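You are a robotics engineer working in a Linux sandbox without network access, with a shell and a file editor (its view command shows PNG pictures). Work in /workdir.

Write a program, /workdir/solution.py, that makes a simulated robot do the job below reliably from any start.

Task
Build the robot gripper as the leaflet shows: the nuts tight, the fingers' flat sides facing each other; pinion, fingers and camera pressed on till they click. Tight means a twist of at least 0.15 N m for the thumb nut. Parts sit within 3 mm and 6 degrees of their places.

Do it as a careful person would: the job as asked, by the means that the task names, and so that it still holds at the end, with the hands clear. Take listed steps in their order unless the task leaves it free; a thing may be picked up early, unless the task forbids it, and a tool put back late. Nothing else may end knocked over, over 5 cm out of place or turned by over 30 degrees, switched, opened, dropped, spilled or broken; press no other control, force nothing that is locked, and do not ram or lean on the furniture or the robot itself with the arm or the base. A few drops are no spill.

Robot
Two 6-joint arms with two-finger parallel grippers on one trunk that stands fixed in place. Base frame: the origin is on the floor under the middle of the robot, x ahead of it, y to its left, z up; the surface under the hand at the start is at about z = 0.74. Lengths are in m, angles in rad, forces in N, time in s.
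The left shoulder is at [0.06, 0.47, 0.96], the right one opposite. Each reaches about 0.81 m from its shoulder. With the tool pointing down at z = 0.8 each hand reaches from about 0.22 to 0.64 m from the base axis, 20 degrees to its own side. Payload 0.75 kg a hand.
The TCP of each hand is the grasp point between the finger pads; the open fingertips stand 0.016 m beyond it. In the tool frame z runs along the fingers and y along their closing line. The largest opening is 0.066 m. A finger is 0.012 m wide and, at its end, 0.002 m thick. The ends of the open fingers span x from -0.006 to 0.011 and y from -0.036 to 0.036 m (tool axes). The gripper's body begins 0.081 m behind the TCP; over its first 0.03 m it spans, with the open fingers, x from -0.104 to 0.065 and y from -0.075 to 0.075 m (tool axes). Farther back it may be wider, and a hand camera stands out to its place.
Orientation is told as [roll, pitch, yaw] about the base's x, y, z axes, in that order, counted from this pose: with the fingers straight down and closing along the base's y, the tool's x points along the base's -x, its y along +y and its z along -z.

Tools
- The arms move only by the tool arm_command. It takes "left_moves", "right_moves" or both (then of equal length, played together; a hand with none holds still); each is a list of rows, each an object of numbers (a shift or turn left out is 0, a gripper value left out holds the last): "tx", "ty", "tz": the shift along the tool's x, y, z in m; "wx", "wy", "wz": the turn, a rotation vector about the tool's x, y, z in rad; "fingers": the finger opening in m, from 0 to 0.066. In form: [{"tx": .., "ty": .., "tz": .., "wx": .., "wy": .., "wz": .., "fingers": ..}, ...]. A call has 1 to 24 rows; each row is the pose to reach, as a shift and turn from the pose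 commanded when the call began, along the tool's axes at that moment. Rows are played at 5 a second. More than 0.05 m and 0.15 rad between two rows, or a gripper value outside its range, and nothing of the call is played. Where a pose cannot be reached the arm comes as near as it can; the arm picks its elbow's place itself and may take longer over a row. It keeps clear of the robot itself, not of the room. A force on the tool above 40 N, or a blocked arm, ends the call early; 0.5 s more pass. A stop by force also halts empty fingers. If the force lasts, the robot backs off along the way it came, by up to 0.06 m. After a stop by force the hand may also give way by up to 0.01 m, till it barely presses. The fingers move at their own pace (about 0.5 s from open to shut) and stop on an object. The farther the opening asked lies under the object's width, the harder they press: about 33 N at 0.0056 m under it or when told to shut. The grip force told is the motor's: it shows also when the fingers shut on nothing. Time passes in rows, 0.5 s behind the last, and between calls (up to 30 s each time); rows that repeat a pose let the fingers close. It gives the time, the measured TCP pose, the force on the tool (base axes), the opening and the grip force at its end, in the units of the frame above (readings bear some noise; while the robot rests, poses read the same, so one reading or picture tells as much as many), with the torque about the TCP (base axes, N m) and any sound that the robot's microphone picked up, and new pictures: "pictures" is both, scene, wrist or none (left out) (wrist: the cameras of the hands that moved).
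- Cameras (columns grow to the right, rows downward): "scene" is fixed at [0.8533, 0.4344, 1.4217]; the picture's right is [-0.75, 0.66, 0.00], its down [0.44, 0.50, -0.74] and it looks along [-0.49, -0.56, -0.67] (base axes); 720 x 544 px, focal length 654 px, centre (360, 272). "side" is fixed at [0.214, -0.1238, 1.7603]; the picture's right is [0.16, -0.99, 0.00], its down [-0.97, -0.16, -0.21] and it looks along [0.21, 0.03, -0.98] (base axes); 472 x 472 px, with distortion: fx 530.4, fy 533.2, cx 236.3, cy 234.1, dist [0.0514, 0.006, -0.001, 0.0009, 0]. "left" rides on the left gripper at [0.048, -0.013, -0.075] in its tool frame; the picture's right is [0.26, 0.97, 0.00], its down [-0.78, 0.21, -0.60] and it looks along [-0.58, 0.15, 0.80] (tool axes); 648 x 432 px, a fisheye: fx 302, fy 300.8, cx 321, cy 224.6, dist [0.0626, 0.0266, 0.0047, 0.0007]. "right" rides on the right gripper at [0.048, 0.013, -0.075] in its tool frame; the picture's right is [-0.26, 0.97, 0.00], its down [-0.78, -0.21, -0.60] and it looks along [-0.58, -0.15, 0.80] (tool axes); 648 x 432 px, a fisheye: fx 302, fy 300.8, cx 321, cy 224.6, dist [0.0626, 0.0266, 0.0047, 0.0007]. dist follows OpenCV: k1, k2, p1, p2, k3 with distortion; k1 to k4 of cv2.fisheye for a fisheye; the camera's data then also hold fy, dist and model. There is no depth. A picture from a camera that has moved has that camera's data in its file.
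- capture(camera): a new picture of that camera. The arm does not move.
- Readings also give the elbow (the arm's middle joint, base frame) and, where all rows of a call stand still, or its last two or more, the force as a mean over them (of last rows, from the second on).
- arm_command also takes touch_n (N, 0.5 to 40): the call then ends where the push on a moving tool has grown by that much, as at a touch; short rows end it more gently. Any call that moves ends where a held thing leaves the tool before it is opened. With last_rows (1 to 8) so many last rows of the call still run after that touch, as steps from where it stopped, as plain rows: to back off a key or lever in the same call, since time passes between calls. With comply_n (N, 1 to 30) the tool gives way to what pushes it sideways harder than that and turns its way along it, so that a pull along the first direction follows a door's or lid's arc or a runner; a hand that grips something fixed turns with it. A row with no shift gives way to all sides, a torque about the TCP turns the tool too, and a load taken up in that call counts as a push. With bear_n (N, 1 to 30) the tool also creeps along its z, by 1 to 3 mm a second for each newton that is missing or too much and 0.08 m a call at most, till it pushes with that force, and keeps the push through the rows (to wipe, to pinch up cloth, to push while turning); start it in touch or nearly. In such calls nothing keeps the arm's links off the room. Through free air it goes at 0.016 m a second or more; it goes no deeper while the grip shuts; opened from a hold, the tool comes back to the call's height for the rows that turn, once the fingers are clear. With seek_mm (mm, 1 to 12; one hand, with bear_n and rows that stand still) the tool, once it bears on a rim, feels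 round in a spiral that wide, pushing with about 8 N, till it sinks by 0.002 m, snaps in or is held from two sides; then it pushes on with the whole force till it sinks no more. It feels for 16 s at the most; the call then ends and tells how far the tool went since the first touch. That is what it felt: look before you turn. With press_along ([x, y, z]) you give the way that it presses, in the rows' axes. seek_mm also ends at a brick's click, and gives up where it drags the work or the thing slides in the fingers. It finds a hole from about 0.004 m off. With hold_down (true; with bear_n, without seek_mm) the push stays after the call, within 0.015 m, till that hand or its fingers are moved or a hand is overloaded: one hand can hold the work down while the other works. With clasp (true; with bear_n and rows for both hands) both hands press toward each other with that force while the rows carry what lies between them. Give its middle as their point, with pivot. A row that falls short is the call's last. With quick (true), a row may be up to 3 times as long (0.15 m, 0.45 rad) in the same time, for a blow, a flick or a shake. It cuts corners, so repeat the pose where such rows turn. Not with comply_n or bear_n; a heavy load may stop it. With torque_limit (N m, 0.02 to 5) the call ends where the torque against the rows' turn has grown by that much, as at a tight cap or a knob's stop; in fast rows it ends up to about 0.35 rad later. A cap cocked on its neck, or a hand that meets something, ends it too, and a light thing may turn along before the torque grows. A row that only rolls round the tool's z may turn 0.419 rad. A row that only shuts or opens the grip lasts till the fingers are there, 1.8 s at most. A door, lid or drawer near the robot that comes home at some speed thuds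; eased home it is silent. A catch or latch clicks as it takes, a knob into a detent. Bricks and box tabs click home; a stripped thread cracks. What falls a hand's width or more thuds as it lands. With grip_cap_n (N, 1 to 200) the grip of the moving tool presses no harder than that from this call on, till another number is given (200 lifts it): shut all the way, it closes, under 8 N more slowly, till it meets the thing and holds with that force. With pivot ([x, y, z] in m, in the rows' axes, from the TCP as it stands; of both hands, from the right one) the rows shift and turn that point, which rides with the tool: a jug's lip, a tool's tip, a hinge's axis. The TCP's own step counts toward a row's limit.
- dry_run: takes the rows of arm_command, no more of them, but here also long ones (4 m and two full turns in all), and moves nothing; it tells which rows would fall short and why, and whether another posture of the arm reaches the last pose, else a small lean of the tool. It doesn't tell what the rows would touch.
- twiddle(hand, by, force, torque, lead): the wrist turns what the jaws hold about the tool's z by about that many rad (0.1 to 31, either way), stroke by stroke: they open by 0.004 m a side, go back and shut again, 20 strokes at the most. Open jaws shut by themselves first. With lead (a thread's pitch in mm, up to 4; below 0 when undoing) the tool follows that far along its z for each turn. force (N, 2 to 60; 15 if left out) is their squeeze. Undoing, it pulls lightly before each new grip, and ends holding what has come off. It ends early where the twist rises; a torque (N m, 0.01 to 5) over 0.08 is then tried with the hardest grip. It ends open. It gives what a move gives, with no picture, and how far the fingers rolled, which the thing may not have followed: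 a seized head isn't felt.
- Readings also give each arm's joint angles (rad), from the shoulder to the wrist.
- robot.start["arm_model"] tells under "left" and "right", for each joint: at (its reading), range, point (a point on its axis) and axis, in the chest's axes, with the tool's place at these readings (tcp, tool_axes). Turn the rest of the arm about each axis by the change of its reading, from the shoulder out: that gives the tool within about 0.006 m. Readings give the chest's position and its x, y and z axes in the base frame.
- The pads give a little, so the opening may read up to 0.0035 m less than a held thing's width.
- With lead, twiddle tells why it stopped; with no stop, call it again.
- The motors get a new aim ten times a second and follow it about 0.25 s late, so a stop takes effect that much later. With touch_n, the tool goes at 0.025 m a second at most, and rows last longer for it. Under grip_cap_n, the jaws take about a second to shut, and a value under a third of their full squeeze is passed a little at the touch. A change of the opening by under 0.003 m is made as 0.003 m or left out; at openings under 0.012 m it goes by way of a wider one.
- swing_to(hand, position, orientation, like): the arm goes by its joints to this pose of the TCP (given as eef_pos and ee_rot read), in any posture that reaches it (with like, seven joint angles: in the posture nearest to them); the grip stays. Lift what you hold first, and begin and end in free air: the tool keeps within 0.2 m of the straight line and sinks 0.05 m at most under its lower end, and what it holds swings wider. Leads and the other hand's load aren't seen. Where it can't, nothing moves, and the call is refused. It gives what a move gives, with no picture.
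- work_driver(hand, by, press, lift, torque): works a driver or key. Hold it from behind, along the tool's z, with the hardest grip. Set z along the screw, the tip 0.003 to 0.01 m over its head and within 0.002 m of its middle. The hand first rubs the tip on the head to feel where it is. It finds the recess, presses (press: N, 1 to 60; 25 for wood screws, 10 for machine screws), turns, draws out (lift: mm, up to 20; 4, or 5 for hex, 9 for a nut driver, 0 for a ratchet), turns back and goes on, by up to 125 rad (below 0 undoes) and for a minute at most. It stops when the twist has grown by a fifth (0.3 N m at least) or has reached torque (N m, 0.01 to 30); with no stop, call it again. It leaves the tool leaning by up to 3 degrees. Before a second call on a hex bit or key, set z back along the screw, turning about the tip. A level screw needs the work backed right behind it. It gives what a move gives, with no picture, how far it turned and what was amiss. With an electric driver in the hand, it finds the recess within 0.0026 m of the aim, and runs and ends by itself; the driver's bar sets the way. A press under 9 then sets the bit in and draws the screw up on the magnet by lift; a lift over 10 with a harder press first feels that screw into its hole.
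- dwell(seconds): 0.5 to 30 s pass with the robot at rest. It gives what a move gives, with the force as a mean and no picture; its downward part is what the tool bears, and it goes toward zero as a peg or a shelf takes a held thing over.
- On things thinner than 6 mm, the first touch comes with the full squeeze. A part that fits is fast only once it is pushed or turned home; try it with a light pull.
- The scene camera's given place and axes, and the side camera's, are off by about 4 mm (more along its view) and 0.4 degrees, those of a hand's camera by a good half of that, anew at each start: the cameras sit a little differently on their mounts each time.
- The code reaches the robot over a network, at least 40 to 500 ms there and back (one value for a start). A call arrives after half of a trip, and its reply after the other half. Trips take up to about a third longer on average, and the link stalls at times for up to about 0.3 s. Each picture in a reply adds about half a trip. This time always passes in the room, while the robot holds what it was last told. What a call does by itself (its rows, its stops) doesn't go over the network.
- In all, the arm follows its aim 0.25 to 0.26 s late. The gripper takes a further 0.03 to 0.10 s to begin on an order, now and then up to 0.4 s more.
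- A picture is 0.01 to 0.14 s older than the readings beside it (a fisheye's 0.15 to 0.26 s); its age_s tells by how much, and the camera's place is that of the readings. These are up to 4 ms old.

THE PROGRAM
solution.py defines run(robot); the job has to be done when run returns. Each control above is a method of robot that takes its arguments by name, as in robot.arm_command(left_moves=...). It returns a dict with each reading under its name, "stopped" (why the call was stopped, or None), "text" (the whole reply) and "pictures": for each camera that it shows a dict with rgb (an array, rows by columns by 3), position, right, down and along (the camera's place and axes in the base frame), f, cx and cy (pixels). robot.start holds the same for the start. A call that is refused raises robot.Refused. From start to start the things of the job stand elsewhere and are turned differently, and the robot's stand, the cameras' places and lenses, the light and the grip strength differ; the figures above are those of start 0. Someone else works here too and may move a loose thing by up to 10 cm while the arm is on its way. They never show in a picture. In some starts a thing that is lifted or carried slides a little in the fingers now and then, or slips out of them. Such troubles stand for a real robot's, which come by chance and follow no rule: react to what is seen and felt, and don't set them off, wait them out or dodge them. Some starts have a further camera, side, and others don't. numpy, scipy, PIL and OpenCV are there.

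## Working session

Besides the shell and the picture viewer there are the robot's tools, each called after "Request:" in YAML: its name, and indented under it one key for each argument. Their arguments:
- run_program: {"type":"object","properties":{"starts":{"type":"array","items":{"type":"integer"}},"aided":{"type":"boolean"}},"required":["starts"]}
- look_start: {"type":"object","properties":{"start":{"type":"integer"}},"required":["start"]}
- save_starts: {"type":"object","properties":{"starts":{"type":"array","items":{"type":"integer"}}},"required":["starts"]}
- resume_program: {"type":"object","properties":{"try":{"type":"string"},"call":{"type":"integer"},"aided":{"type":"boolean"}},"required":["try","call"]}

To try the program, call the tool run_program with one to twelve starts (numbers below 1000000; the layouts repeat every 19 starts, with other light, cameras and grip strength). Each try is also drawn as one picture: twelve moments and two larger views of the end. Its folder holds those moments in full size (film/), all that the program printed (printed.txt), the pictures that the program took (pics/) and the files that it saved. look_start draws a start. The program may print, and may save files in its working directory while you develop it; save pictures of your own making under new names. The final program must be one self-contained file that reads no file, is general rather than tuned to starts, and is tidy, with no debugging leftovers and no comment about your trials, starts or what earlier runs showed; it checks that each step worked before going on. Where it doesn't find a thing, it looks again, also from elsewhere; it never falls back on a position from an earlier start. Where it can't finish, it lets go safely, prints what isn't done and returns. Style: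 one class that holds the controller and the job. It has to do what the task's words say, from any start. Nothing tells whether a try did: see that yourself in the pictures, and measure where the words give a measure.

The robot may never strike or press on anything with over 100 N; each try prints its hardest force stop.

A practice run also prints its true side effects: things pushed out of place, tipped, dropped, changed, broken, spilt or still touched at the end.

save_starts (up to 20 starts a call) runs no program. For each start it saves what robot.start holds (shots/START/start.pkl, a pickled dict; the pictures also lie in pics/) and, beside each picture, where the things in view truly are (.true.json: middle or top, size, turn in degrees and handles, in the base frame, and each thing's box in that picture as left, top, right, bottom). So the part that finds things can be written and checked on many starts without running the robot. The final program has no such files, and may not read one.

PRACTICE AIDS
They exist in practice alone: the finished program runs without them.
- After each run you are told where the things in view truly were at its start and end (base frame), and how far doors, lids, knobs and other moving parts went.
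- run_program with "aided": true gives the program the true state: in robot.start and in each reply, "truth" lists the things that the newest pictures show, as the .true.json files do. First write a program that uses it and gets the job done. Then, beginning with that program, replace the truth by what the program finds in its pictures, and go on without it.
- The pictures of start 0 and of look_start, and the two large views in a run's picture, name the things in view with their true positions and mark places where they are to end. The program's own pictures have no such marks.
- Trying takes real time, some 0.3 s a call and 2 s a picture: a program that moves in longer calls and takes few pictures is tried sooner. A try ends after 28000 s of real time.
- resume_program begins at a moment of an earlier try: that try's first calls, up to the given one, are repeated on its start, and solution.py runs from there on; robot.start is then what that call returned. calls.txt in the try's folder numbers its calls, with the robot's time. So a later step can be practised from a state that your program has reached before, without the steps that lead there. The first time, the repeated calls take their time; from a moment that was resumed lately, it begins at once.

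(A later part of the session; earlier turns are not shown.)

```bash
cd /workdir; wc -l src/* solution.py; cat src/a_geo.py src/d_kit.py
```

```text
      0 src/__pycache__
    238 src/a_geo.py
    238 src/b_vision.py
    122 src/c_arm.py
    265 src/d_kit.py
    385 src/e_core.py
    260 src/f_find.py
    130 src/g_plan.py
    169 src/h_hand.py
    288 src/i_fit.py
    140 src/j_nut.py
     79 src/k_job.py
   2263 solution.py
   4577 total
import itertools
from types import SimpleNamespace as Rec
import cv2
import numpy as np
from scipy.optimize import least_squares
from scipy.spatial import ConvexHull
from scipy.spatial.transform import Rotation

MM = 0.001
UP = np.array([0.0, 0.0, 1.0])


# ---------------------------------------------------------------- rigid motions

def unit(v):
    v = np.asarray(v, float)
    return v / (np.linalg.norm(v, axis=-1, keepdims=True) + 1e-12)


def turn(w):
    """Rotation matrix of a rotation vector."""
    return cv2.Rodrigues(np.array(w, float))[0]


def turn_vector(R):
    return Rotation.from_matrix(R).as_rotvec()


def angle_of(R):
    return float(np.arccos(np.clip((np.trace(R[:3, :3]) - 1) / 2, -1, 1)))


def rot_x(a):
    return turn([a, 0, 0])


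def rot_y(a):
    return turn([0, a, 0])


def rot_z(a):
    return turn([0, 0, a])


def pose(R=None, p=None):
    M = np.eye(4)
    if R is not None:
        M[:3, :3] = R
    if p is not None:
        M[:3, 3] = p
    return M


def shift(p):
    return pose(None, p)


def inverse(M):
    return np.linalg.inv(M)


def move(M, points):
    return np.asarray(points) @ M[:3, :3].T + M[:3, 3]


def twist(x):
    """Pose of a six-vector: shift, then rotation vector."""
    return pose(turn(x[3:6]), x[:3])


def twist_of(M):
    return np.r_[M[:3, 3], turn_vector(M[:3, :3])]


# ---------------------------------------------------------------- cameras

def lens_of(picture):
    return Rec(f=np.array([picture['f'], picture.get('fy', picture['f'])]),
               c=np.array([picture['cx'], picture['cy']]),
               k=np.array(picture.get('dist', np.zeros(5)), float),
               fisheye=picture.get('model') == 'fisheye')


def place_of(picture):
    u, _, vt = np.linalg.svd(np.array([picture['right'], picture['down'], picture['along']], float).T)
    return pose(u @ vt, picture['position'])


def project(lens, points):
    """Pixels of points given in the camera's axes."""
    x, y, z, k = points[..., 0], points[..., 1], points[..., 2], lens.k
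    if lens.fisheye:
        r = np.hypot(x, y) + 1e-12
        t = np.arctan2(r, z)
        s = t * t
        g = t * (1 + s * (k[0] + s * (k[1] + s * (k[2] + s * k[3])))) / r
        return np.stack([x * g, y * g], -1) * lens.f + lens.c
    z = np.maximum(z, 1e-3)
    x, y = x / z, y / z
    s = x * x + y * y
    g = 1 + s * (k[0] + s * (k[1] + s * k[4]))
    return np.stack([x * g + 2 * k[2] * x * y + k[3] * (s + 2 * x * x),
                     y * g + k[2] * (s + 2 * y * y) + 2 * k[3] * x * y], -1) * lens.f + lens.c


def rays(lens, pixels):
    """Unit rays, in the camera's axes, through pixels."""
    q, k = (np.asarray(pixels, float) - lens.c) / lens.f, lens.k
    if lens.fisheye:
        d = np.linalg.norm(q, axis=-1) + 1e-12
        t = d.copy()
        for _ in range(6):
            s = t * t
            t = t - ((t * (1 + s * (k[0] + s * (k[1] + s * (k[2] + s * k[3])))) - d)
                     / (1 + s * (3 * k[0] + s * (5 * k[1] + s * (7 * k[2] + s * 9 * k[3])))))
        return np.concatenate([q * (np.sin(t) / d)[..., None], np.cos(t)[..., None]], -1)
    v = np.concatenate([q, np.ones(q.shape[:-1] + (1,))], -1)
    for _ in range(6):
        v[..., :2] += q - (project(lens, v) - lens.c) / lens.f
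    return unit(v)


def pixel_jacobian(lens, points):
    """Pixels, and their derivatives by the points (n, 2, 3)."""
    px = project(lens, points)
    return px, np.stack([(project(lens, points + 1e-6 * e) - px) * 1e6 for e in np.eye(3)], -1)


def sample(image, px):
    """Bilinear samples of an image at an (n, m, 2) array of pixels."""
    return cv2.remap(image, px.astype(np.float32), None, cv2.INTER_LINEAR, borderMode=cv2.BORDER_REPLICATE)


# ---------------------------------------------------------------- shapes (given in mm, kept in m)

def outline(x0, x1, y0, y1, z, r=0.0):
    """A rectangle at height z, with corners rounded by r."""
    corners = [(x1 - r, y1 - r), (x0 + r, y1 - r), (x0 + r, y0 + r), (x1 - r, y0 + r)]
    arc = np.linspace(0, np.pi / 2, 5) if r else [0.0]
    return np.array([(x + r * np.cos(a + i * np.pi / 2), y + r * np.sin(a + i * np.pi / 2), z)
                     for i, (x, y) in enumerate(corners) for a in arc])


def circle(x, y, z, r, n=24):
    a = np.arange(n) * 2 * np.pi / n
    r = r * 2 / (1 + np.cos(np.pi / n))
    return np.stack([x + r * np.cos(a), y + r * np.sin(a), np.full(n, float(z))], -1)


def block(x0, x1, y0, y1, z0, z1, r=0.0):
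    return outline(x0, x1, y0, y1, z0, r), outline(x0, x1, y0, y1, z1, r)


def rod(x, y, r, z0, z1, r1=None):
    return circle(x, y, z0, r), circle(x, y, z1, r if r1 is None else r1)


def frame(outer, inner, z0, z1):
    """Four walls between two rectangles (x0, x1, y0, y1)."""
    (a, b, c, d), (e, f, g, h) = outer, inner
    return [block(a, e, c, d, z0, z1), block(f, b, c, d, z0, z1),
            block(a, b, c, g, z0, z1), block(a, b, h, d, z0, z1)]


def depth_in(shape, points):
    """How far points lie inside a shape; outside, minus a lower bound of their distance."""
    h = points @ shape.normals.T - shape.offsets
    return -np.maximum.reduceat(h, shape.starts, axis=-1).min(-1)


def make_shape(solids, rings=(), step=1.0, colours=()):
    """A body of convex solids (bottom and top polygon each), with points along all its edges.

    rings are rims of holes: (polygon, sign of the z normal of the face they lie in).
    colours: the body's main colour, then others that it shows or may be taken for."""
    vertices, normals, offsets, starts, edges = [], [], [], [], []
    for low, high in solids:
        n, first = len(low), len(vertices)
        vertices += [*low, *high]
        side = unit(np.cross(np.roll(low, -1, 0) - low + np.roll(high, -1, 0) - high,
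                             high - low + np.roll(high - low, -1, 0)))
        starts.append(len(normals))
        normals += [*side, -UP, UP]
        offsets += [*(side * low).sum(1), -low[0, 2], high[0, 2]]
        for i in range(n):
            j = (i + 1) % n
            edges += [(first + i, first + j, side[i], -UP, 0), (first + n + i, first + n + j, side[i], UP, 0),
                      (first + i, first + n + i, side[i], side[i - 1], int(side[i] @ side[i - 1] > 0.9))]
    for ring, sign in rings:
        n, first = len(ring), len(vertices)
        vertices += [*ring]
        edges += [(first + i, first + (i + 1) % n, sign * UP, sign * UP, 2) for i in range(n)]
    V = np.array(vertices) * MM
    shape = Rec(corners=np.vstack([np.vstack(s) for s in solids]) * MM, normals=np.array(normals),
                offsets=np.array(offsets) * MM, starts=np.array(starts), colours=colours)
    ends = np.cumsum([0] + [2 * len(low) for low, _ in solids])
    shape.slices = [slice(i, j) for i, j in zip(ends, ends[1:])]
    low, high = shape.corners.min(0), shape.corners.max(0)
    shape.low, shape.high = low, high
    shape.middle, shape.radius = (low + high) / 2, np.linalg.norm(high - low) / 2
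    a, b, n1, n2, kind = (np.array(column) for column in zip(*edges))
    count = np.maximum(1, np.round(np.linalg.norm(V[b] - V[a], axis=1) / (step * MM))).astype(int)
    edge = np.repeat(np.arange(len(a)), count)
    along = np.concatenate([(np.arange(c) + 0.5) / c for c in count])[:, None]
    a, b, n1, n2, kind = a[edge], b[edge], n1[edge], n2[edge], kind[edge]
    P = V[a] * (1 - along) + V[b] * along
    inside = sum(depth_in(shape, P + 0.05 * MM * (i * n1 + j * n2)) > 0 for i in (-1, 1) for j in (-1, 1))
    keep = (kind == 2) | np.where(kind == 1, depth_in(shape, P + 0.05 * MM * (n1 + n2)) < 0, inside % 2 == 1)
    keep[np.setdiff1d(np.flatnonzero(keep), np.flatnonzero(keep)[
        np.unique(np.round(P[keep] / (0.3 * step * MM)), axis=0, return_index=True)[1]])] = False
    shape.points, shape.tangents = P[keep], unit(V[b] - V[a])[keep]
    shape.n1, shape.n2, shape.kind, shape.edge = n1[keep], n2[keep], kind[keep], edge[keep]
    shape.convex = (inside == 1)[keep] | (shape.kind == 1)
    return shape


def entry(shape, eye, ways, skin=0.0):
    """In multiples of some ways, how far from an eye they meet a shape (all in its axes); infinite where they miss."""
    out = np.full(len(ways), np.inf, np.float32)
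    near = np.linalg.norm(np.cross(unit(ways), shape.middle - eye), axis=1) < shape.radius + abs(skin)
    if near.any():
        slope = (ways[near] @ shape.normals.T).astype(np.float32)
        slope[np.abs(slope) < 1e-9] = 1e-9
        t = (shape.offsets - skin - shape.normals @ eye).astype(np.float32) / slope
        enter = np.maximum.reduceat(np.where(slope < 0, t, np.float32(0)), shape.starts, axis=1)
        leave = np.minimum.reduceat(np.where(slope > 0, t, np.float32(np.inf)), shape.starts, axis=1)
        out[near] = np.where(enter < leave, enter, np.inf).min(1)
    return out


def entries(things, eye, ways):
    """The same for each of some (shape, pose)."""
    return np.array([entry(shape, (eye - M[:3, 3]) @ M[:3, :3], ways @ M[:3, :3]) for shape, M in things])


def blocked(shape, eye, points, skin=0.15 * MM):
    """Which points the shape hides from the eye (all in the shape's axes)."""
    return entry(shape, eye, points - eye, skin) < 1
from c_arm import *


# ---------------------------------------------------------------- the kit

MAT_TOP, MAT_THICKNESS = 0.75, 0.01
MAT_LOW, MAT_HIGH = np.array([-0.185, -0.36]), np.array([0.115, 0.36])
WORK_LOW, WORK_HIGH = np.array([-0.21, -0.46]), np.array([0.2, 0.46])
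RAIL_TOP = 0.012
STUDS = [(x, y) for x in (22.5, -22.5) for y in (62, -62)]
X, Y = np.eye(3)[:2]
LEVEL_SPREAD, LEANING_SPREAD = (0.004, 0.004, 0.0015, 0.02, 0.02, 0.2), (0.006, 0.006, 0.006, 0.12, 0.12, 0.2)
REGRIP, SLANT_WIDTH = 1.5, 0.016
SLANTS = [0] + [sign * angle for angle in (0.2, 0.35, 0.5, 0.6, 0.7, 0.8) for sign in (1, -1)]
PEG, WORKING_PLAY, FINAL_PLAY = np.array([0, 32, 74.5]) * MM, 3.5 * MM, 1.5 * MM
PITCH, NUT_RUN, NUT_GRIP, NUT_OPENING, STROKE_STEP, TIGHT = 0.001, 0.0062, 0.011, 0.031, 0.13, 0.26
NUT_HELD = (0.016, 0.0235)


def base_shape():
    solids = [block(-30, 30, -74, 74, 0, 6, 4), block(-62, -29, -16, 16, 0, 6)]
    solids += frame((-15.4, 15.4, -36.9, 14.9), (-12.4, 12.4, -33.9, 11.9), 6, 18)
    solids += frame((-57.1, -40.8, -10.2, 10.2), (-53.2, -44.7, -6.25, 6.25), 6, 20)
    solids += [rod(x, y, 6, 6, 42) for x, y in STUDS]
    red = make_shape(solids, step=1.5, colours=('red',))
    for x, y in STUDS:
        a, b = np.sign([x, y])
        solids += [rod(x, y, 2.9, 42, 67.4), rod(x, y, 2.9, 67.4, 68.4, 2),
                   block(*sorted([a * 30.4, a * 38.4]), *sorted([b * 56.4, b * 74.4]), 0, 8),
                   block(*sorted([a * 12.4, a * 38.4]), *sorted([b * 74.4, b * 82.4]), 0, 8)]
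    return make_shape(solids, step=1.5, colours=('red', 'white')), red


def fixture_shapes():
    """What is fixed on the mat: the holders of the keepers, the camera and the fingers, and what lies flat."""
    solids = dict(rails=[block(30, 106, y - 4, y + 4, 0, 12) for y in (180, 260)], socket=[block(-24, -6, 309, 331, 0, 14)],
                  pegs=[block(-34.5, -27, y - 3.7, y + 3.7, 0, 8) for y in (-155, -210)],
                  flat=[block(-127, -111, y - 11, y + 11, 0, 1) for y in (-152, -262)] + [block(-180, -162, -67, 67, 0, 0.5)])
    return Rec(**{name: make_shape(own, step=3, colours=('white', 'grey', 'black')) for name, own in solids.items()})


def before_leaflet(points):
    """How far points in the base's axes stay from the leaflet, which leans back behind the middle of the mat."""
    return np.maximum((0.15 - points[..., 0]) * 0.92 + (points[..., 2] + MAT_THICKNESS) * 0.39, np.abs(points[..., 1]) - 0.25)


def part_shapes():
    rim = outline(-30, 30, -74, 74, 0, 4)
    ends = [np.vstack([rim[:10], [[-30, 52, 0], [30, 52, 0]]]), np.vstack([rim[10:], [[30, -52, 0], [-30, -52, 0]]])]
    track = [block(-30, 30, -74, 74, 0, 4, 4), block(17.3, 30, -53, 53, 4, 15), block(-30, -17.3, -53, 53, 4, 15),
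             block(-9, 9, -53, 53, 4, 8)] + [(e + [0, 0, 4], e + [0, 0, 15]) for e in ends]
    track_holes = [(circle(x, y, z, 3.4), s) for x, y in STUDS for z, s in ((15, 1), (0, -1))]
    return {
        'servo': make_shape([block(-11.9, 11.9, -22.4, 22.4, 0, 33.9, 1), rod(0, 11, 4, 33.9, 45), rod(0, 11, 2.9, 45, 50.6)],
                            [(circle(x, y, 34.2, 1.5, 12), 1) for x in (9, -9) for y in (19.5, -19.5)]),
        'track': make_shape(track, track_holes + [(circle(0, 0, 8, 5.3), 1), (circle(0, 0, 0, 5.3), -1)], 1.5),
        'pinion': make_shape([rod(0, 0, 10.35, 0, 6.6), rod(0, 0, 6.35, 6.6, 15.8)], [(circle(0, 0, 0, 3.15), -1)]),
        'rack': make_shape([block(9.3, 17, 0, 62, 0, 10), block(-8, 9.3, 0, 20, 4, 10), block(-8, 8, 0, 20, 10, 18),
                            block(-3.8, 3.8, 5.2, 14.8, 18, 29)]),
        'keeper': make_shape([block(-7.5, 7.5, -74, 74, 0, 4, 3.5)],
                             [(circle(0, y, z, 3.4), s) for y in (62, -62) for z, s in ((4, 1), (0, -1))], 1.5),
        'nut': make_shape([rod(0, 0, 10.7, 4, 16), rod(0, 0, 6.5, 0, 4)],
                          [(circle(0, 0, 16, 3.1), 1), (circle(0, 0, 0, 3.1), -1)]),
        'finger': make_shape([block(-8, 8, -9, 9, 0, 11.8), (outline(-8, 8, -9, 9, 11.8), outline(-8, 8, -9, -0.1, 48)),
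                              block(-5.45, 5.45, -6.9, -2.1, 48, 64.8)], [(outline(-4, 4, -5, 5, 0), -1)]),
        'pad': make_shape([block(-8.8, 8.8, -5.8, 5.8, 0.1, 21.8)]),
        'camera': make_shape([block(-10.75, 10.75, -12.8, 12.8, 11.5, 34.3, 1.2), block(-4, 4, -6, 6, 0, 11.5),
                              rod(0, 0, 6.9, 34.3, 42.9)], [(circle(0, 0, 42.9, 4.6), 1)]),
    }


def make_kit():
    """Each kind of part: its colours, its count, the turns that leave it alike, and its holds.

    A hold is a point (mm), the line along which the fingers close, the width there (mm) and a cost;
    holds that cost 1 or more serve only to move a part on the mat."""
    half, full = [np.eye(3), rot_z(np.pi)], [rot_z(a) for a in np.arange(24) * np.pi / 12]
    dark = ('grey', 'black', 'white')
    kinds = [
        Rec(name='servo', colours=('black',) + dark, count=1, alike=half[:1],
            holds=[((0, y, z), X, 24, abs(y) / 40 + (z - 23) / 20) for y in (-10, 0, 10) for z in (23, 30)]
            + [((0, 0, 23), Y, 45, 0.1), ((0, 0, 30), Y, 45, 0.5), ((0, -10, 17), UP, 34, 1)]),
        Rec(name='track', colours=('white',), count=1, alike=half,
            holds=[((0, y, z), X, 60, (y / 40) ** 2 + (z - 8) / 12) for y in (-39, -20, 0, 20, 39) for z in (8, 13)]),
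        Rec(name='pinion', colours=('orange', 'yellow'), count=1, alike=full,
            holds=[((0, 0, 13), X, 13, 0), ((0, 0, 15.5), X, 13, 0.1), ((0, 0, 5.5), X, 20, 0.9), ((0, 0, 2), X, 20, 1),
                   ((0, 0, 8), UP, 16, 1.5)]),
        Rec(name='rack', colours=('blue',), count=2, alike=half[:1],
            holds=[((0, 10, 13), Y, 20, 0), ((0, 10, 17), Y, 20, 0.3), ((0, 10, 17.5), X, 16, 0.3),
                   ((0, 10, 24), X, 7.6, 0.5), ((0, 10, 24), Y, 9.6, 0.5), ((-5, 10, 11), Y, 20, 0.5), ((6, 10, 8), Y, 20, 1)]
            + [((13.15, y, 7), X, 7.7, 1) for y in (32, 52)] + [((13.15, y, 5), UP, 10, 1) for y in (32, 52)]),
        Rec(name='keeper', colours=('white',), count=2, alike=half + [rot_x(np.pi), rot_y(np.pi)],
            holds=[((0, y, z), X, 15, (y / 60) ** 2 + abs(y) / 300 + cost)
                   for y in (-48, -15, 0, 15, 48) for z, cost in ((3.5, 0), (0.5, 0), (5, 0.3), (-1, 0.3))]),
        Rec(name='nut', colours=('yellow', 'orange'), count=4, alike=full,
            holds=[((0, 0, 10), X, 21.5, 0), ((0, 0, 14), X, 21.5, 0.4), ((0, 0, 6), X, 21.5, 1), ((0, 0, 8), UP, 16, 1.5)]),
        Rec(name='finger', colours=('red',), count=2, alike=half[:1],
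            holds=[((0, -3, z), X, 16, abs(z - 25) / 40) for z in (8, 15, 25, 35, 44)]
            + [((0, 0, 8), Y, 18, 1), ((0, -4.5, 56), X, 10.9, 1), ((0, -4.5, 56), Y, 4.8, 1)]),
        Rec(name='pad', colours=('black',) + dark, count=2, alike=half,
            holds=[((0, 0, z), line, width, cost + abs(z - 11) / 15) for z in (6, 11, 16)
                   for line, width, cost in ((X, 18, 0), (Y, 12, 0.2))]
            + [((0, y, 11), X, 18, 0.5) for y in (-3, 3)] + [((0, 0, 11), UP, 22, 1.5)]),
        Rec(name='camera', colours=dark, count=1, alike=half,
            holds=[((0, 0, z), line, width, abs(z - 22) / 20) for z in (17, 22, 30) for line, width in ((Y, 26), (X, 22))]),
    ]
    shapes = part_shapes()
    for kind in kinds:
        kind.shape = kind.core = kind.hull = shapes[kind.name]
        if kind.name == 'pinion':
            kind.core = make_shape([rod(0, 0, 9, 0, 2), rod(0, 0, 6, 2, 16)])
            kind.hull = make_shape([rod(0, 0, 10.35, 0, 8), rod(0, 0, 6.35, 8, 16)])
        kind.shape.colours, kind.colour = kind.colours, kind.colours[0]
        kind.centre = centre_of(kind.core)
        kind.round = len(kind.alike) == len(full)
        looks = kind.alike + [rot_x(np.pi), rot_y(np.pi)] * (kind.name == 'pad')
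        kind.alike, kind.looks_alike = (np.array([pose(R, kind.shape.middle - R @ kind.shape.middle) for R in turns])
                                        for turns in (kind.alike, looks))
        kind.rests = distinct(kind, resting_ups(kind.core), 0.1)
        kind.ups = np.array([N[:3, :3] @ up for up in kind.rests for N in kind.alike])
        kind.stands = kind.rests[:1] + [up for up in kind.rests[1:] if kind.round and abs(up[2]) < 0.3
                                        or footing(kind, turn_onto(up, UP), unit(circle(0, 0, 0, 1))).min() > 0.2]
        kind.leans = distinct(kind, spread_directions(110), 0.22)
        kind.edge_count = mean_edge_count(kind.shape)
        kind.upright = 3 if kind.name == 'nut' else 1.5
        kind.dip, kind.drop = (2.5 * MM, 3 * MM) if kind.name == 'keeper' else (0, 0)
        kind.clicks, kind.snug = kind.name in ('pinion', 'finger', 'camera'), kind.name in ('camera', 'pad')
        kind.forces = (14, 21, 27, 32, 36, 36) if kind.clicks else {'keeper': (), 'pad': (12, 22)}.get(kind.name, (10,))
        kind.play = (8 if kind.name == 'rack' else 2.8) * MM
        kind.grips = None
    return {kind.name: kind for kind in kinds}


def mean_edge_count(shape):
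    """How many edge points a picture of a shape shows on average."""
    counts = []
    for way in spread_directions(12):
        f1, f2 = shape.n1 @ way, shape.n2 @ way
        facing = np.where(shape.kind == 1, f1 * f2 < 0, np.maximum(f1, f2) > 0.03)
        counts.append((~blocked(shape, shape.middle + way, shape.points[facing])).sum())
    return np.mean(counts)


def spread_directions(n):
    z, a = 1 - (2 * np.arange(n) + 1) / n, np.arange(n) * np.pi * (3 - np.sqrt(5))
    return np.stack([np.sqrt(1 - z * z) * np.cos(a), np.sqrt(1 - z * z) * np.sin(a), z], -1)


def centre_of(shape):
    cloud = np.stack(np.meshgrid(*np.linspace(shape.low, shape.high, 25)[1::2].T), -1).reshape(-1, 3)
    return cloud[depth_in(shape, cloud) > 0].mean(0)


def resting_ups(shape):
    """The directions, in a shape's axes, that point up when it rests on a level surface."""
    centre = centre_of(shape)
    faces = np.unique(ConvexHull(shape.corners).equations.round(6), axis=0)
    heights = -(faces[:, :3] @ centre + faces[:, 3])
    feet = centre + faces[:, :3] * heights[:, None]
    stable = (feet @ faces[:, :3].T + faces[:, 3]).max(1) < 1e-6
    return -faces[stable, :3][np.argsort(faces[stable, 2])]


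def at_rest(kind, M):
    return (kind.ups @ M[2, :3]).max() > 0.995


def footing(kind, R, ways):
    """How far a part that rests turned by R can be tilted toward each of some level directions before it topples."""
    corners = (kind.core.corners - kind.centre) @ R.T
    low = corners[:, 2].min()
    return np.arctan2((corners[corners[:, 2] < low + 0.05 * MM] @ ways.T).max(0), -low)


def tipped(kind, M, grips):
    """For each grip, a pose on one edge from which a part tips to its rest at M, and that keeps the hand more upright."""
    shape, fingers = kind.shape, (M @ grips)[:, :3, 2]
    ways = unit(fingers * (1, 1, 0))
    angles = np.clip(np.arccos(np.clip(-fingers[:, 2], -1, 1)) - 0.5, 0, 0.55 * np.maximum(footing(kind, M[:3, :3], ways), 0))
    poses = np.tile(M, (len(grips), 1, 1))
    poses[:, :3, :3] = Rotation.from_rotvec(np.cross(UP, ways) * angles[:, None]).as_matrix() @ M[:3, :3]
    poses[:, :2, 3] = (move(M, shape.middle) - poses[:, :3, :3] @ shape.middle)[:, :2]
    poses[:, 2, 3] = move(M, shape.corners)[:, 2].min() - (poses[:, 2, :3] @ shape.corners.T).min(1)
    return poses


def distinct(kind, ups, angle):
    kept = []
    for up in ups:
        if all((kind.alike[:, :3, :3] @ up @ other).max() < np.cos(angle) for other in kept):
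            kept.append(up)
    return kept


def turn_onto(a, b):
    """The shortest rotation that takes direction a to direction b."""
    axis = np.cross(a, b)
    if np.linalg.norm(axis) < 1e-6:
        return np.eye(3) if a @ b > 0 else turn(np.pi * unit(np.cross(a, X if abs(a[0]) < 0.9 else Y)))
    return turn(unit(axis) * np.arctan2(np.linalg.norm(axis), a @ b))


def laid(shape, R, xy, floor):
    """The pose of a shape turned by R, with its middle over xy, that just touches a floor."""
    return pose(R, np.r_[xy - (R @ shape.middle)[:2], floor - (shape.corners @ R[2]).min()])


def postures(kind, ups, steps):
    """Rotations that bring each of these directions up, at so many headings; of alike ones only one."""
    out = []
    for up in ups:
        same = int((kind.alike[:, :3, :3] @ up @ up > 0.9999).sum())
        out += [rot_z(2 * np.pi * i / steps) @ turn_onto(up, UP) for i in range(max(1, steps // same))]
    return out


def distance_between(a, A, b, B, reach=0.02):
    """The distance between two shapes at poses A and B (negative inside each other), counted up to a reach."""
    least = reach
    if np.linalg.norm(move(A, a.middle) - move(B, b.middle)) < a.radius + b.radius + reach:
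        D = inverse(A) @ B
        for shape, points in ((a, move(D, b.points)), (b, move(inverse(D), a.points))):
            points = points[((points > shape.low - least) & (points < shape.high + least)).all(1)]
            if len(points):
                least = min(least, -depth_in(shape, points).max())
    return least


def grips_of(kind):
    """All ways to hold a part: the tool's pose in the part's axes, the part's width there, and a cost."""
    if kind.grips is None:
        found = []
        for (point, line, width, cost), sign, a in itertools.product(kind.holds, (1, -1), np.radians(np.arange(0, 360, 7.5))):
            z = turn(line * a) @ (X if line[2] else -UP)
            R = np.stack([np.cross(sign * line, z), sign * line, z], 1)
            grip = pose(R, np.array(point) * MM - R @ PADS)
            if distance_between(PALM, grip, kind.hull, np.eye(4)) > 3 * MM and all(
                    distance_between(JAW, grip @ N, kind.hull, np.eye(4), 0.002) > 0.3 * MM for N in jaw_poses((width + 2) * MM)):
                turns = kind.alike[:12] if kind.round and not line[2] else [np.eye(4)]
                found += [(N @ grip, width * MM, cost) for N in turns]
        poses, widths, costs = map(np.array, zip(*found))
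        kind.grips = Rec(poses=poses, widths=widths, costs=costs.astype(np.float32))
    return kind.grips


def unlike(kind, A, B):
    """The angle between two poses of a part, short of the turns that leave its outline alike."""
    traces = np.einsum('ij,nji->n', A[:3, :3].T @ B[:3, :3], kind.looks_alike[:, :3, :3])
    return float(np.arccos(np.clip((traces.max() - 1) / 2, -1, 1)))


def steps_of_leaflet():
    """The leaflet's steps: the kind of part, its pose in the base's axes, how deep it goes on (mm), and its slider.

    A slider is a rack with its finger and pad; it is free to move along the track."""
    half = rot_z(np.pi)
    steps = [('servo', None, (0, -11, 6), 12, 0), ('track', None, (0, 0, 42), 26.4, 0), ('pinion', None, (0, 0, 51), 5.6, 0),
             ('rack', None, (0, -42, 46), 11, -1), ('rack', half, (0, 42, 46), 11, 1),
             ('keeper', None, (22.5, 0, 57), 11.4, 0), ('keeper', None, (-22.5, 0, 57), 11.4, 0)]
    steps += [('nut', None, (x, y, 61.5), 6.9, 0) for x, y in STUDS]
    steps += [('finger', half, (0, -32, 65), 10, -1), ('finger', None, (0, 32, 65), 10, 1),
              ('pad', None, (0, -27.5, 113.2), 16.3, -1), ('pad', None, (0, 27.5, 113.2), 16.3, 1),
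              ('camera', None, (-49, 0, 8.5), 11.5, 0)]
    return [Rec(number=number, name=name, place=pose(R, np.array(p) * MM), depth=depth * MM, slider=slider,
                part=None, done=False, doubts=0, turned=0) for number, (name, R, p, depth, slider) in enumerate(steps)]wc: src/__pycache__: Is a directory
```

```bash
cd /workdir; cat src/g_plan.py
```

```text
from f_find import *


class Planner(Finder):

    # ------------------------------------------------------------ choosing grips

    def fits(self, kind, M, grip, width, things, gap):
        """Whether the hand has room to hold a part at M by a grip and to come and go, opened by a gap each side."""
        tool, opening = M @ grip, min(WIDEST, width + 2 * gap)
        return all(self.clearance(None, tool @ shift((0, 0, -back)), opening, things, False, kind.dip) > least
                   for back, least in ((0, 0.25 * gap), (0.02, 1.5 * MM)))

    def grip_costs(self, kind, M, floor, rise=0.02, final=False):
        """For each arm, the cost of each grip on a part at M that has to rise by some height or, if final, to be fitted."""
        grips = grips_of(kind)
        tools = M @ grips.poses
        rows = tools[:, 2]
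        jaws = rows[:, :3] @ (JAW.corners * (1, 0, 1)).T - np.abs(rows[:, 1:2]) * (JAW.corners[:, 1] + grips.widths[:, None] / 2 + 0.004)
        lowest = rows[:, 3] + np.minimum(jaws.min(1) - MM, (rows[:, :3] @ PALM.corners.T).min(1) - 0.006)
        chosen = (lowest > floor - kind.dip) & (grips.costs < (1 if final else np.inf))
        tilt, skew = np.arccos(np.clip(-rows[chosen, 2], -1, 1)), rows[chosen, 1]
        costs = np.full((2, len(tools)), np.inf, np.float32)
        for cost, arm in zip(costs, self.arms):
            low, high = (strain(arm, backward(arm.shoulder, shift(UP * height) @ tools[chosen])) for height in (0, rise))
            cost[chosen] = np.maximum(low, high) + 0.8 * tilt ** 2 + 6 * np.maximum(0, tilt - 0.7) ** 2 + 3 * skew ** 2
            if final:
                cost[chosen] += 3 * low + kind.upright * tilt ** 2 + 15 * np.maximum(0, tilt - 0.5) ** 2 + 20 * skew ** 2
        return costs

    def free_spots(self, part):
        """Roomy places on the mat where a part can be put down: for either arm and for both."""
        xs, ys = np.arange(MAT_LOW[0] + 0.02, MAT_HIGH[0] - 0.02, 0.01), np.arange(MAT_LOW[1] + 0.02, MAT_HIGH[1] - 0.01, 0.01)
        local = np.stack([*np.meshgrid(xs, ys), np.zeros((len(ys), len(xs)))], -1).reshape(-1, 3)
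        spots, room = move(self.base, local), 0.02 + np.minimum(local[:, :2] - MAT_LOW, MAT_HIGH - local[:, :2]).min(1)
        for shape, M in self.known_things(part):
            points = move(M, shape.points[::5])
            apart = np.linalg.norm(spots[:, None, :2] - points[:, :2], axis=-1)
            room = np.minimum(room, (apart + 0.02 * (shape is self.fixtures.flat) - 0.02 * (shape is self.base_shape)).min(1))
        room = np.minimum(room - part.kind.shape.radius, 0.045)
        far = np.array([np.linalg.norm((spots - arm.shoulder)[:, :2], axis=1) for arm in self.arms])
        chosen = []
        for awkward in (*np.abs(far - 0.42), np.maximum(0, far.max(0) - 0.5), np.maximum(0, far.max(0) - 0.5)):
            merit = room - 0.1 * awkward - sum(np.linalg.norm(spots - spot, axis=1) < 0.06 for spot in chosen)
            chosen.append(spots[np.argmax(merit)])
        return chosen

    def first_grips(self, part, things, slants):
        """For each arm and grip on a loose part, the least cost and the slant for it: a turn of the hand about the upright."""
        kind, grips, costs = part.kind, grips_of(part.kind), []
        points = (part.pose @ grips.poses @ np.r_[PADS, 1])[:, :3]
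        for slant in slants:
            poses, extra = np.tile(pose(rot_z(slant)), (len(points), 1, 1)), SLANT_WIDTH * abs(slant)
            poses[:, :3, 3] = points - points @ rot_z(slant).T
            poses, near = poses @ part.pose, things + [(kind.hull, part.pose)] * bool(slant)
            costs.append(self.grip_costs(kind, poses, self.base[2, 3] - MAT_THICKNESS) + 3 * abs(slant))
            for g in np.flatnonzero(np.isfinite(costs[-1].min(0))):
                if not self.fits(kind, poses[g], grips.poses[g], grips.widths[g] + extra, near, 0.004):
                    costs[-1][:, g] = np.inf
        least = np.min(costs, axis=0)
        for arm, g in part.shunned:
            least[int(arm is self.arms[1])] += 0.7 * np.exp(-(np.abs(grips.poses - grips.poses[g]).max((1, 2)) / 0.3) ** 2)
        return least, np.take(slants, np.argmin(costs, axis=0))

    def plan(self, part, step, at_once=True):
        """The next move of a part toward a step's place: arm, grip, and where to put it, if need be on the mat first.

        Where no grip is in reach the hand comes at a slant, and the part turns as the fingers close."""
        kind, grips, things, verdicts = part.kind, grips_of(part.kind), self.obstacles(part), {}
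        floor = self.base[2, 3]

        def roomy(M, g, gap):
            key = (np.round(M @ grips.poses[g], 4) + 0.0).tobytes()
            if key not in verdicts:
                verdicts[key] = self.fits(kind, M, grips.poses[g], grips.widths[g], things, gap)
            return verdicts[key]

        for count, good_enough in ((1, 2.5), (7, 4), (len(SLANTS), np.inf)):
            start, slants = self.first_grips(part, things, SLANTS[:count])
            if start.min() < good_enough:
                break
        places = list(shift(UP * kind.drop) @ self.base @ step.place @ kind.alike)
        coming = [self.grip_costs(kind, M, floor, step.depth + 0.01, True) for M in places]
        for M, costs in zip(places, coming):
            costs[:, [g for g in np.flatnonzero(np.isfinite(costs.min(0))) if not roomy(M, g, 0.001)]] = np.inf
        going, goals, barred = list(coming), len(places), np.where((slants == 0) & at_once, 0, np.inf)
        if (start + barred + np.min(coming, axis=0) + grips.costs).min() > REGRIP:
            for spot, R in itertools.product(self.free_spots(part), postures(kind, kind.stands, 12)):
                places.append(laid(kind.shape, R, spot[:2], floor))
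                coming.append(self.grip_costs(kind, tipped(kind, places[-1], grips.poses), floor))
                going.append(self.grip_costs(kind, places[-1], floor))
        coming, going, final = np.array(coming), np.array(going), np.arange(len(places)) < goals
        for _ in range(300):
            to_go = np.where(final, 0, np.inf).astype(np.float32)
            for _ in range(4):
                holding = (coming + to_go[:, None, None]).min(0) + grips.costs
                to_go = np.where(final, 0, (going + holding).min((1, 2)) + REGRIP).astype(np.float32)
            onward = coming + to_go[:, None, None]
            onward[:goals] += barred
            total = start + onward.min(0) + grips.costs
            if not np.isfinite(total.min()):
                break
            k, g = np.unravel_index(np.argmin(total), total.shape)
            i = np.argmin(onward[:, k, g])
            place = places[i] if final[i] else tipped(kind, places[i], grips.poses[[g]])[0]
            checks = [] if final[i] else [(coming, place, g), (going, places[i], np.argmin((going[i] + holding).min(0)))]
            crowded = [(costs, h) for costs, M, h in checks if not roomy(M, h, 0.004)]
            if not crowded:
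                self.note('plan', total.min())
                return Rec(arm=self.arms[k], index=g, grip=grips.poses[g], slant=slants[k, g], width=grips.widths[g],
                           place=place, rest=places[i], final=final[i])
            for costs, h in crowded:
                costs[i][:, (np.abs(grips.poses - grips.poses[h]) < (0.14, 0.14, 0.14, 0.003)).all((1, 2))] = np.inf
        return None

    def gets_hemmed_in(self, part, step):
        """Whether the parts to be fitted before a step would bar most of the good grips on a loose part."""
        kind, grips = part.kind, grips_of(part.kind)
        coming = [(self.kit[other.name].shape, self.base @ other.place) for other in self.steps[:step.number] if not other.part]
        if not coming or np.linalg.norm((part.pose - self.base)[:3, 3]) > 0.25:
            return False
        costs = self.grip_costs(kind, part.pose, self.base[2, 3] - MAT_THICKNESS).min(0) + grips.costs
        good = []
        for g in np.argsort(costs)[:np.isfinite(costs).sum()]:
            if len(good) == 30 or good and costs[g] > costs[good[0]] + 0.7:
                break
            if self.fits(kind, part.pose, grips.poses[g], grips.widths[g], [(self.base_shape, self.base)], 0.004):
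                good.append(g)
        return 4 * sum(self.clearance(None, part.pose @ grips.poses[g], min(WIDEST, grips.widths[g] + 0.016), coming, False, 0.02)
                       > 0.006 for g in good) <= len(good)
```

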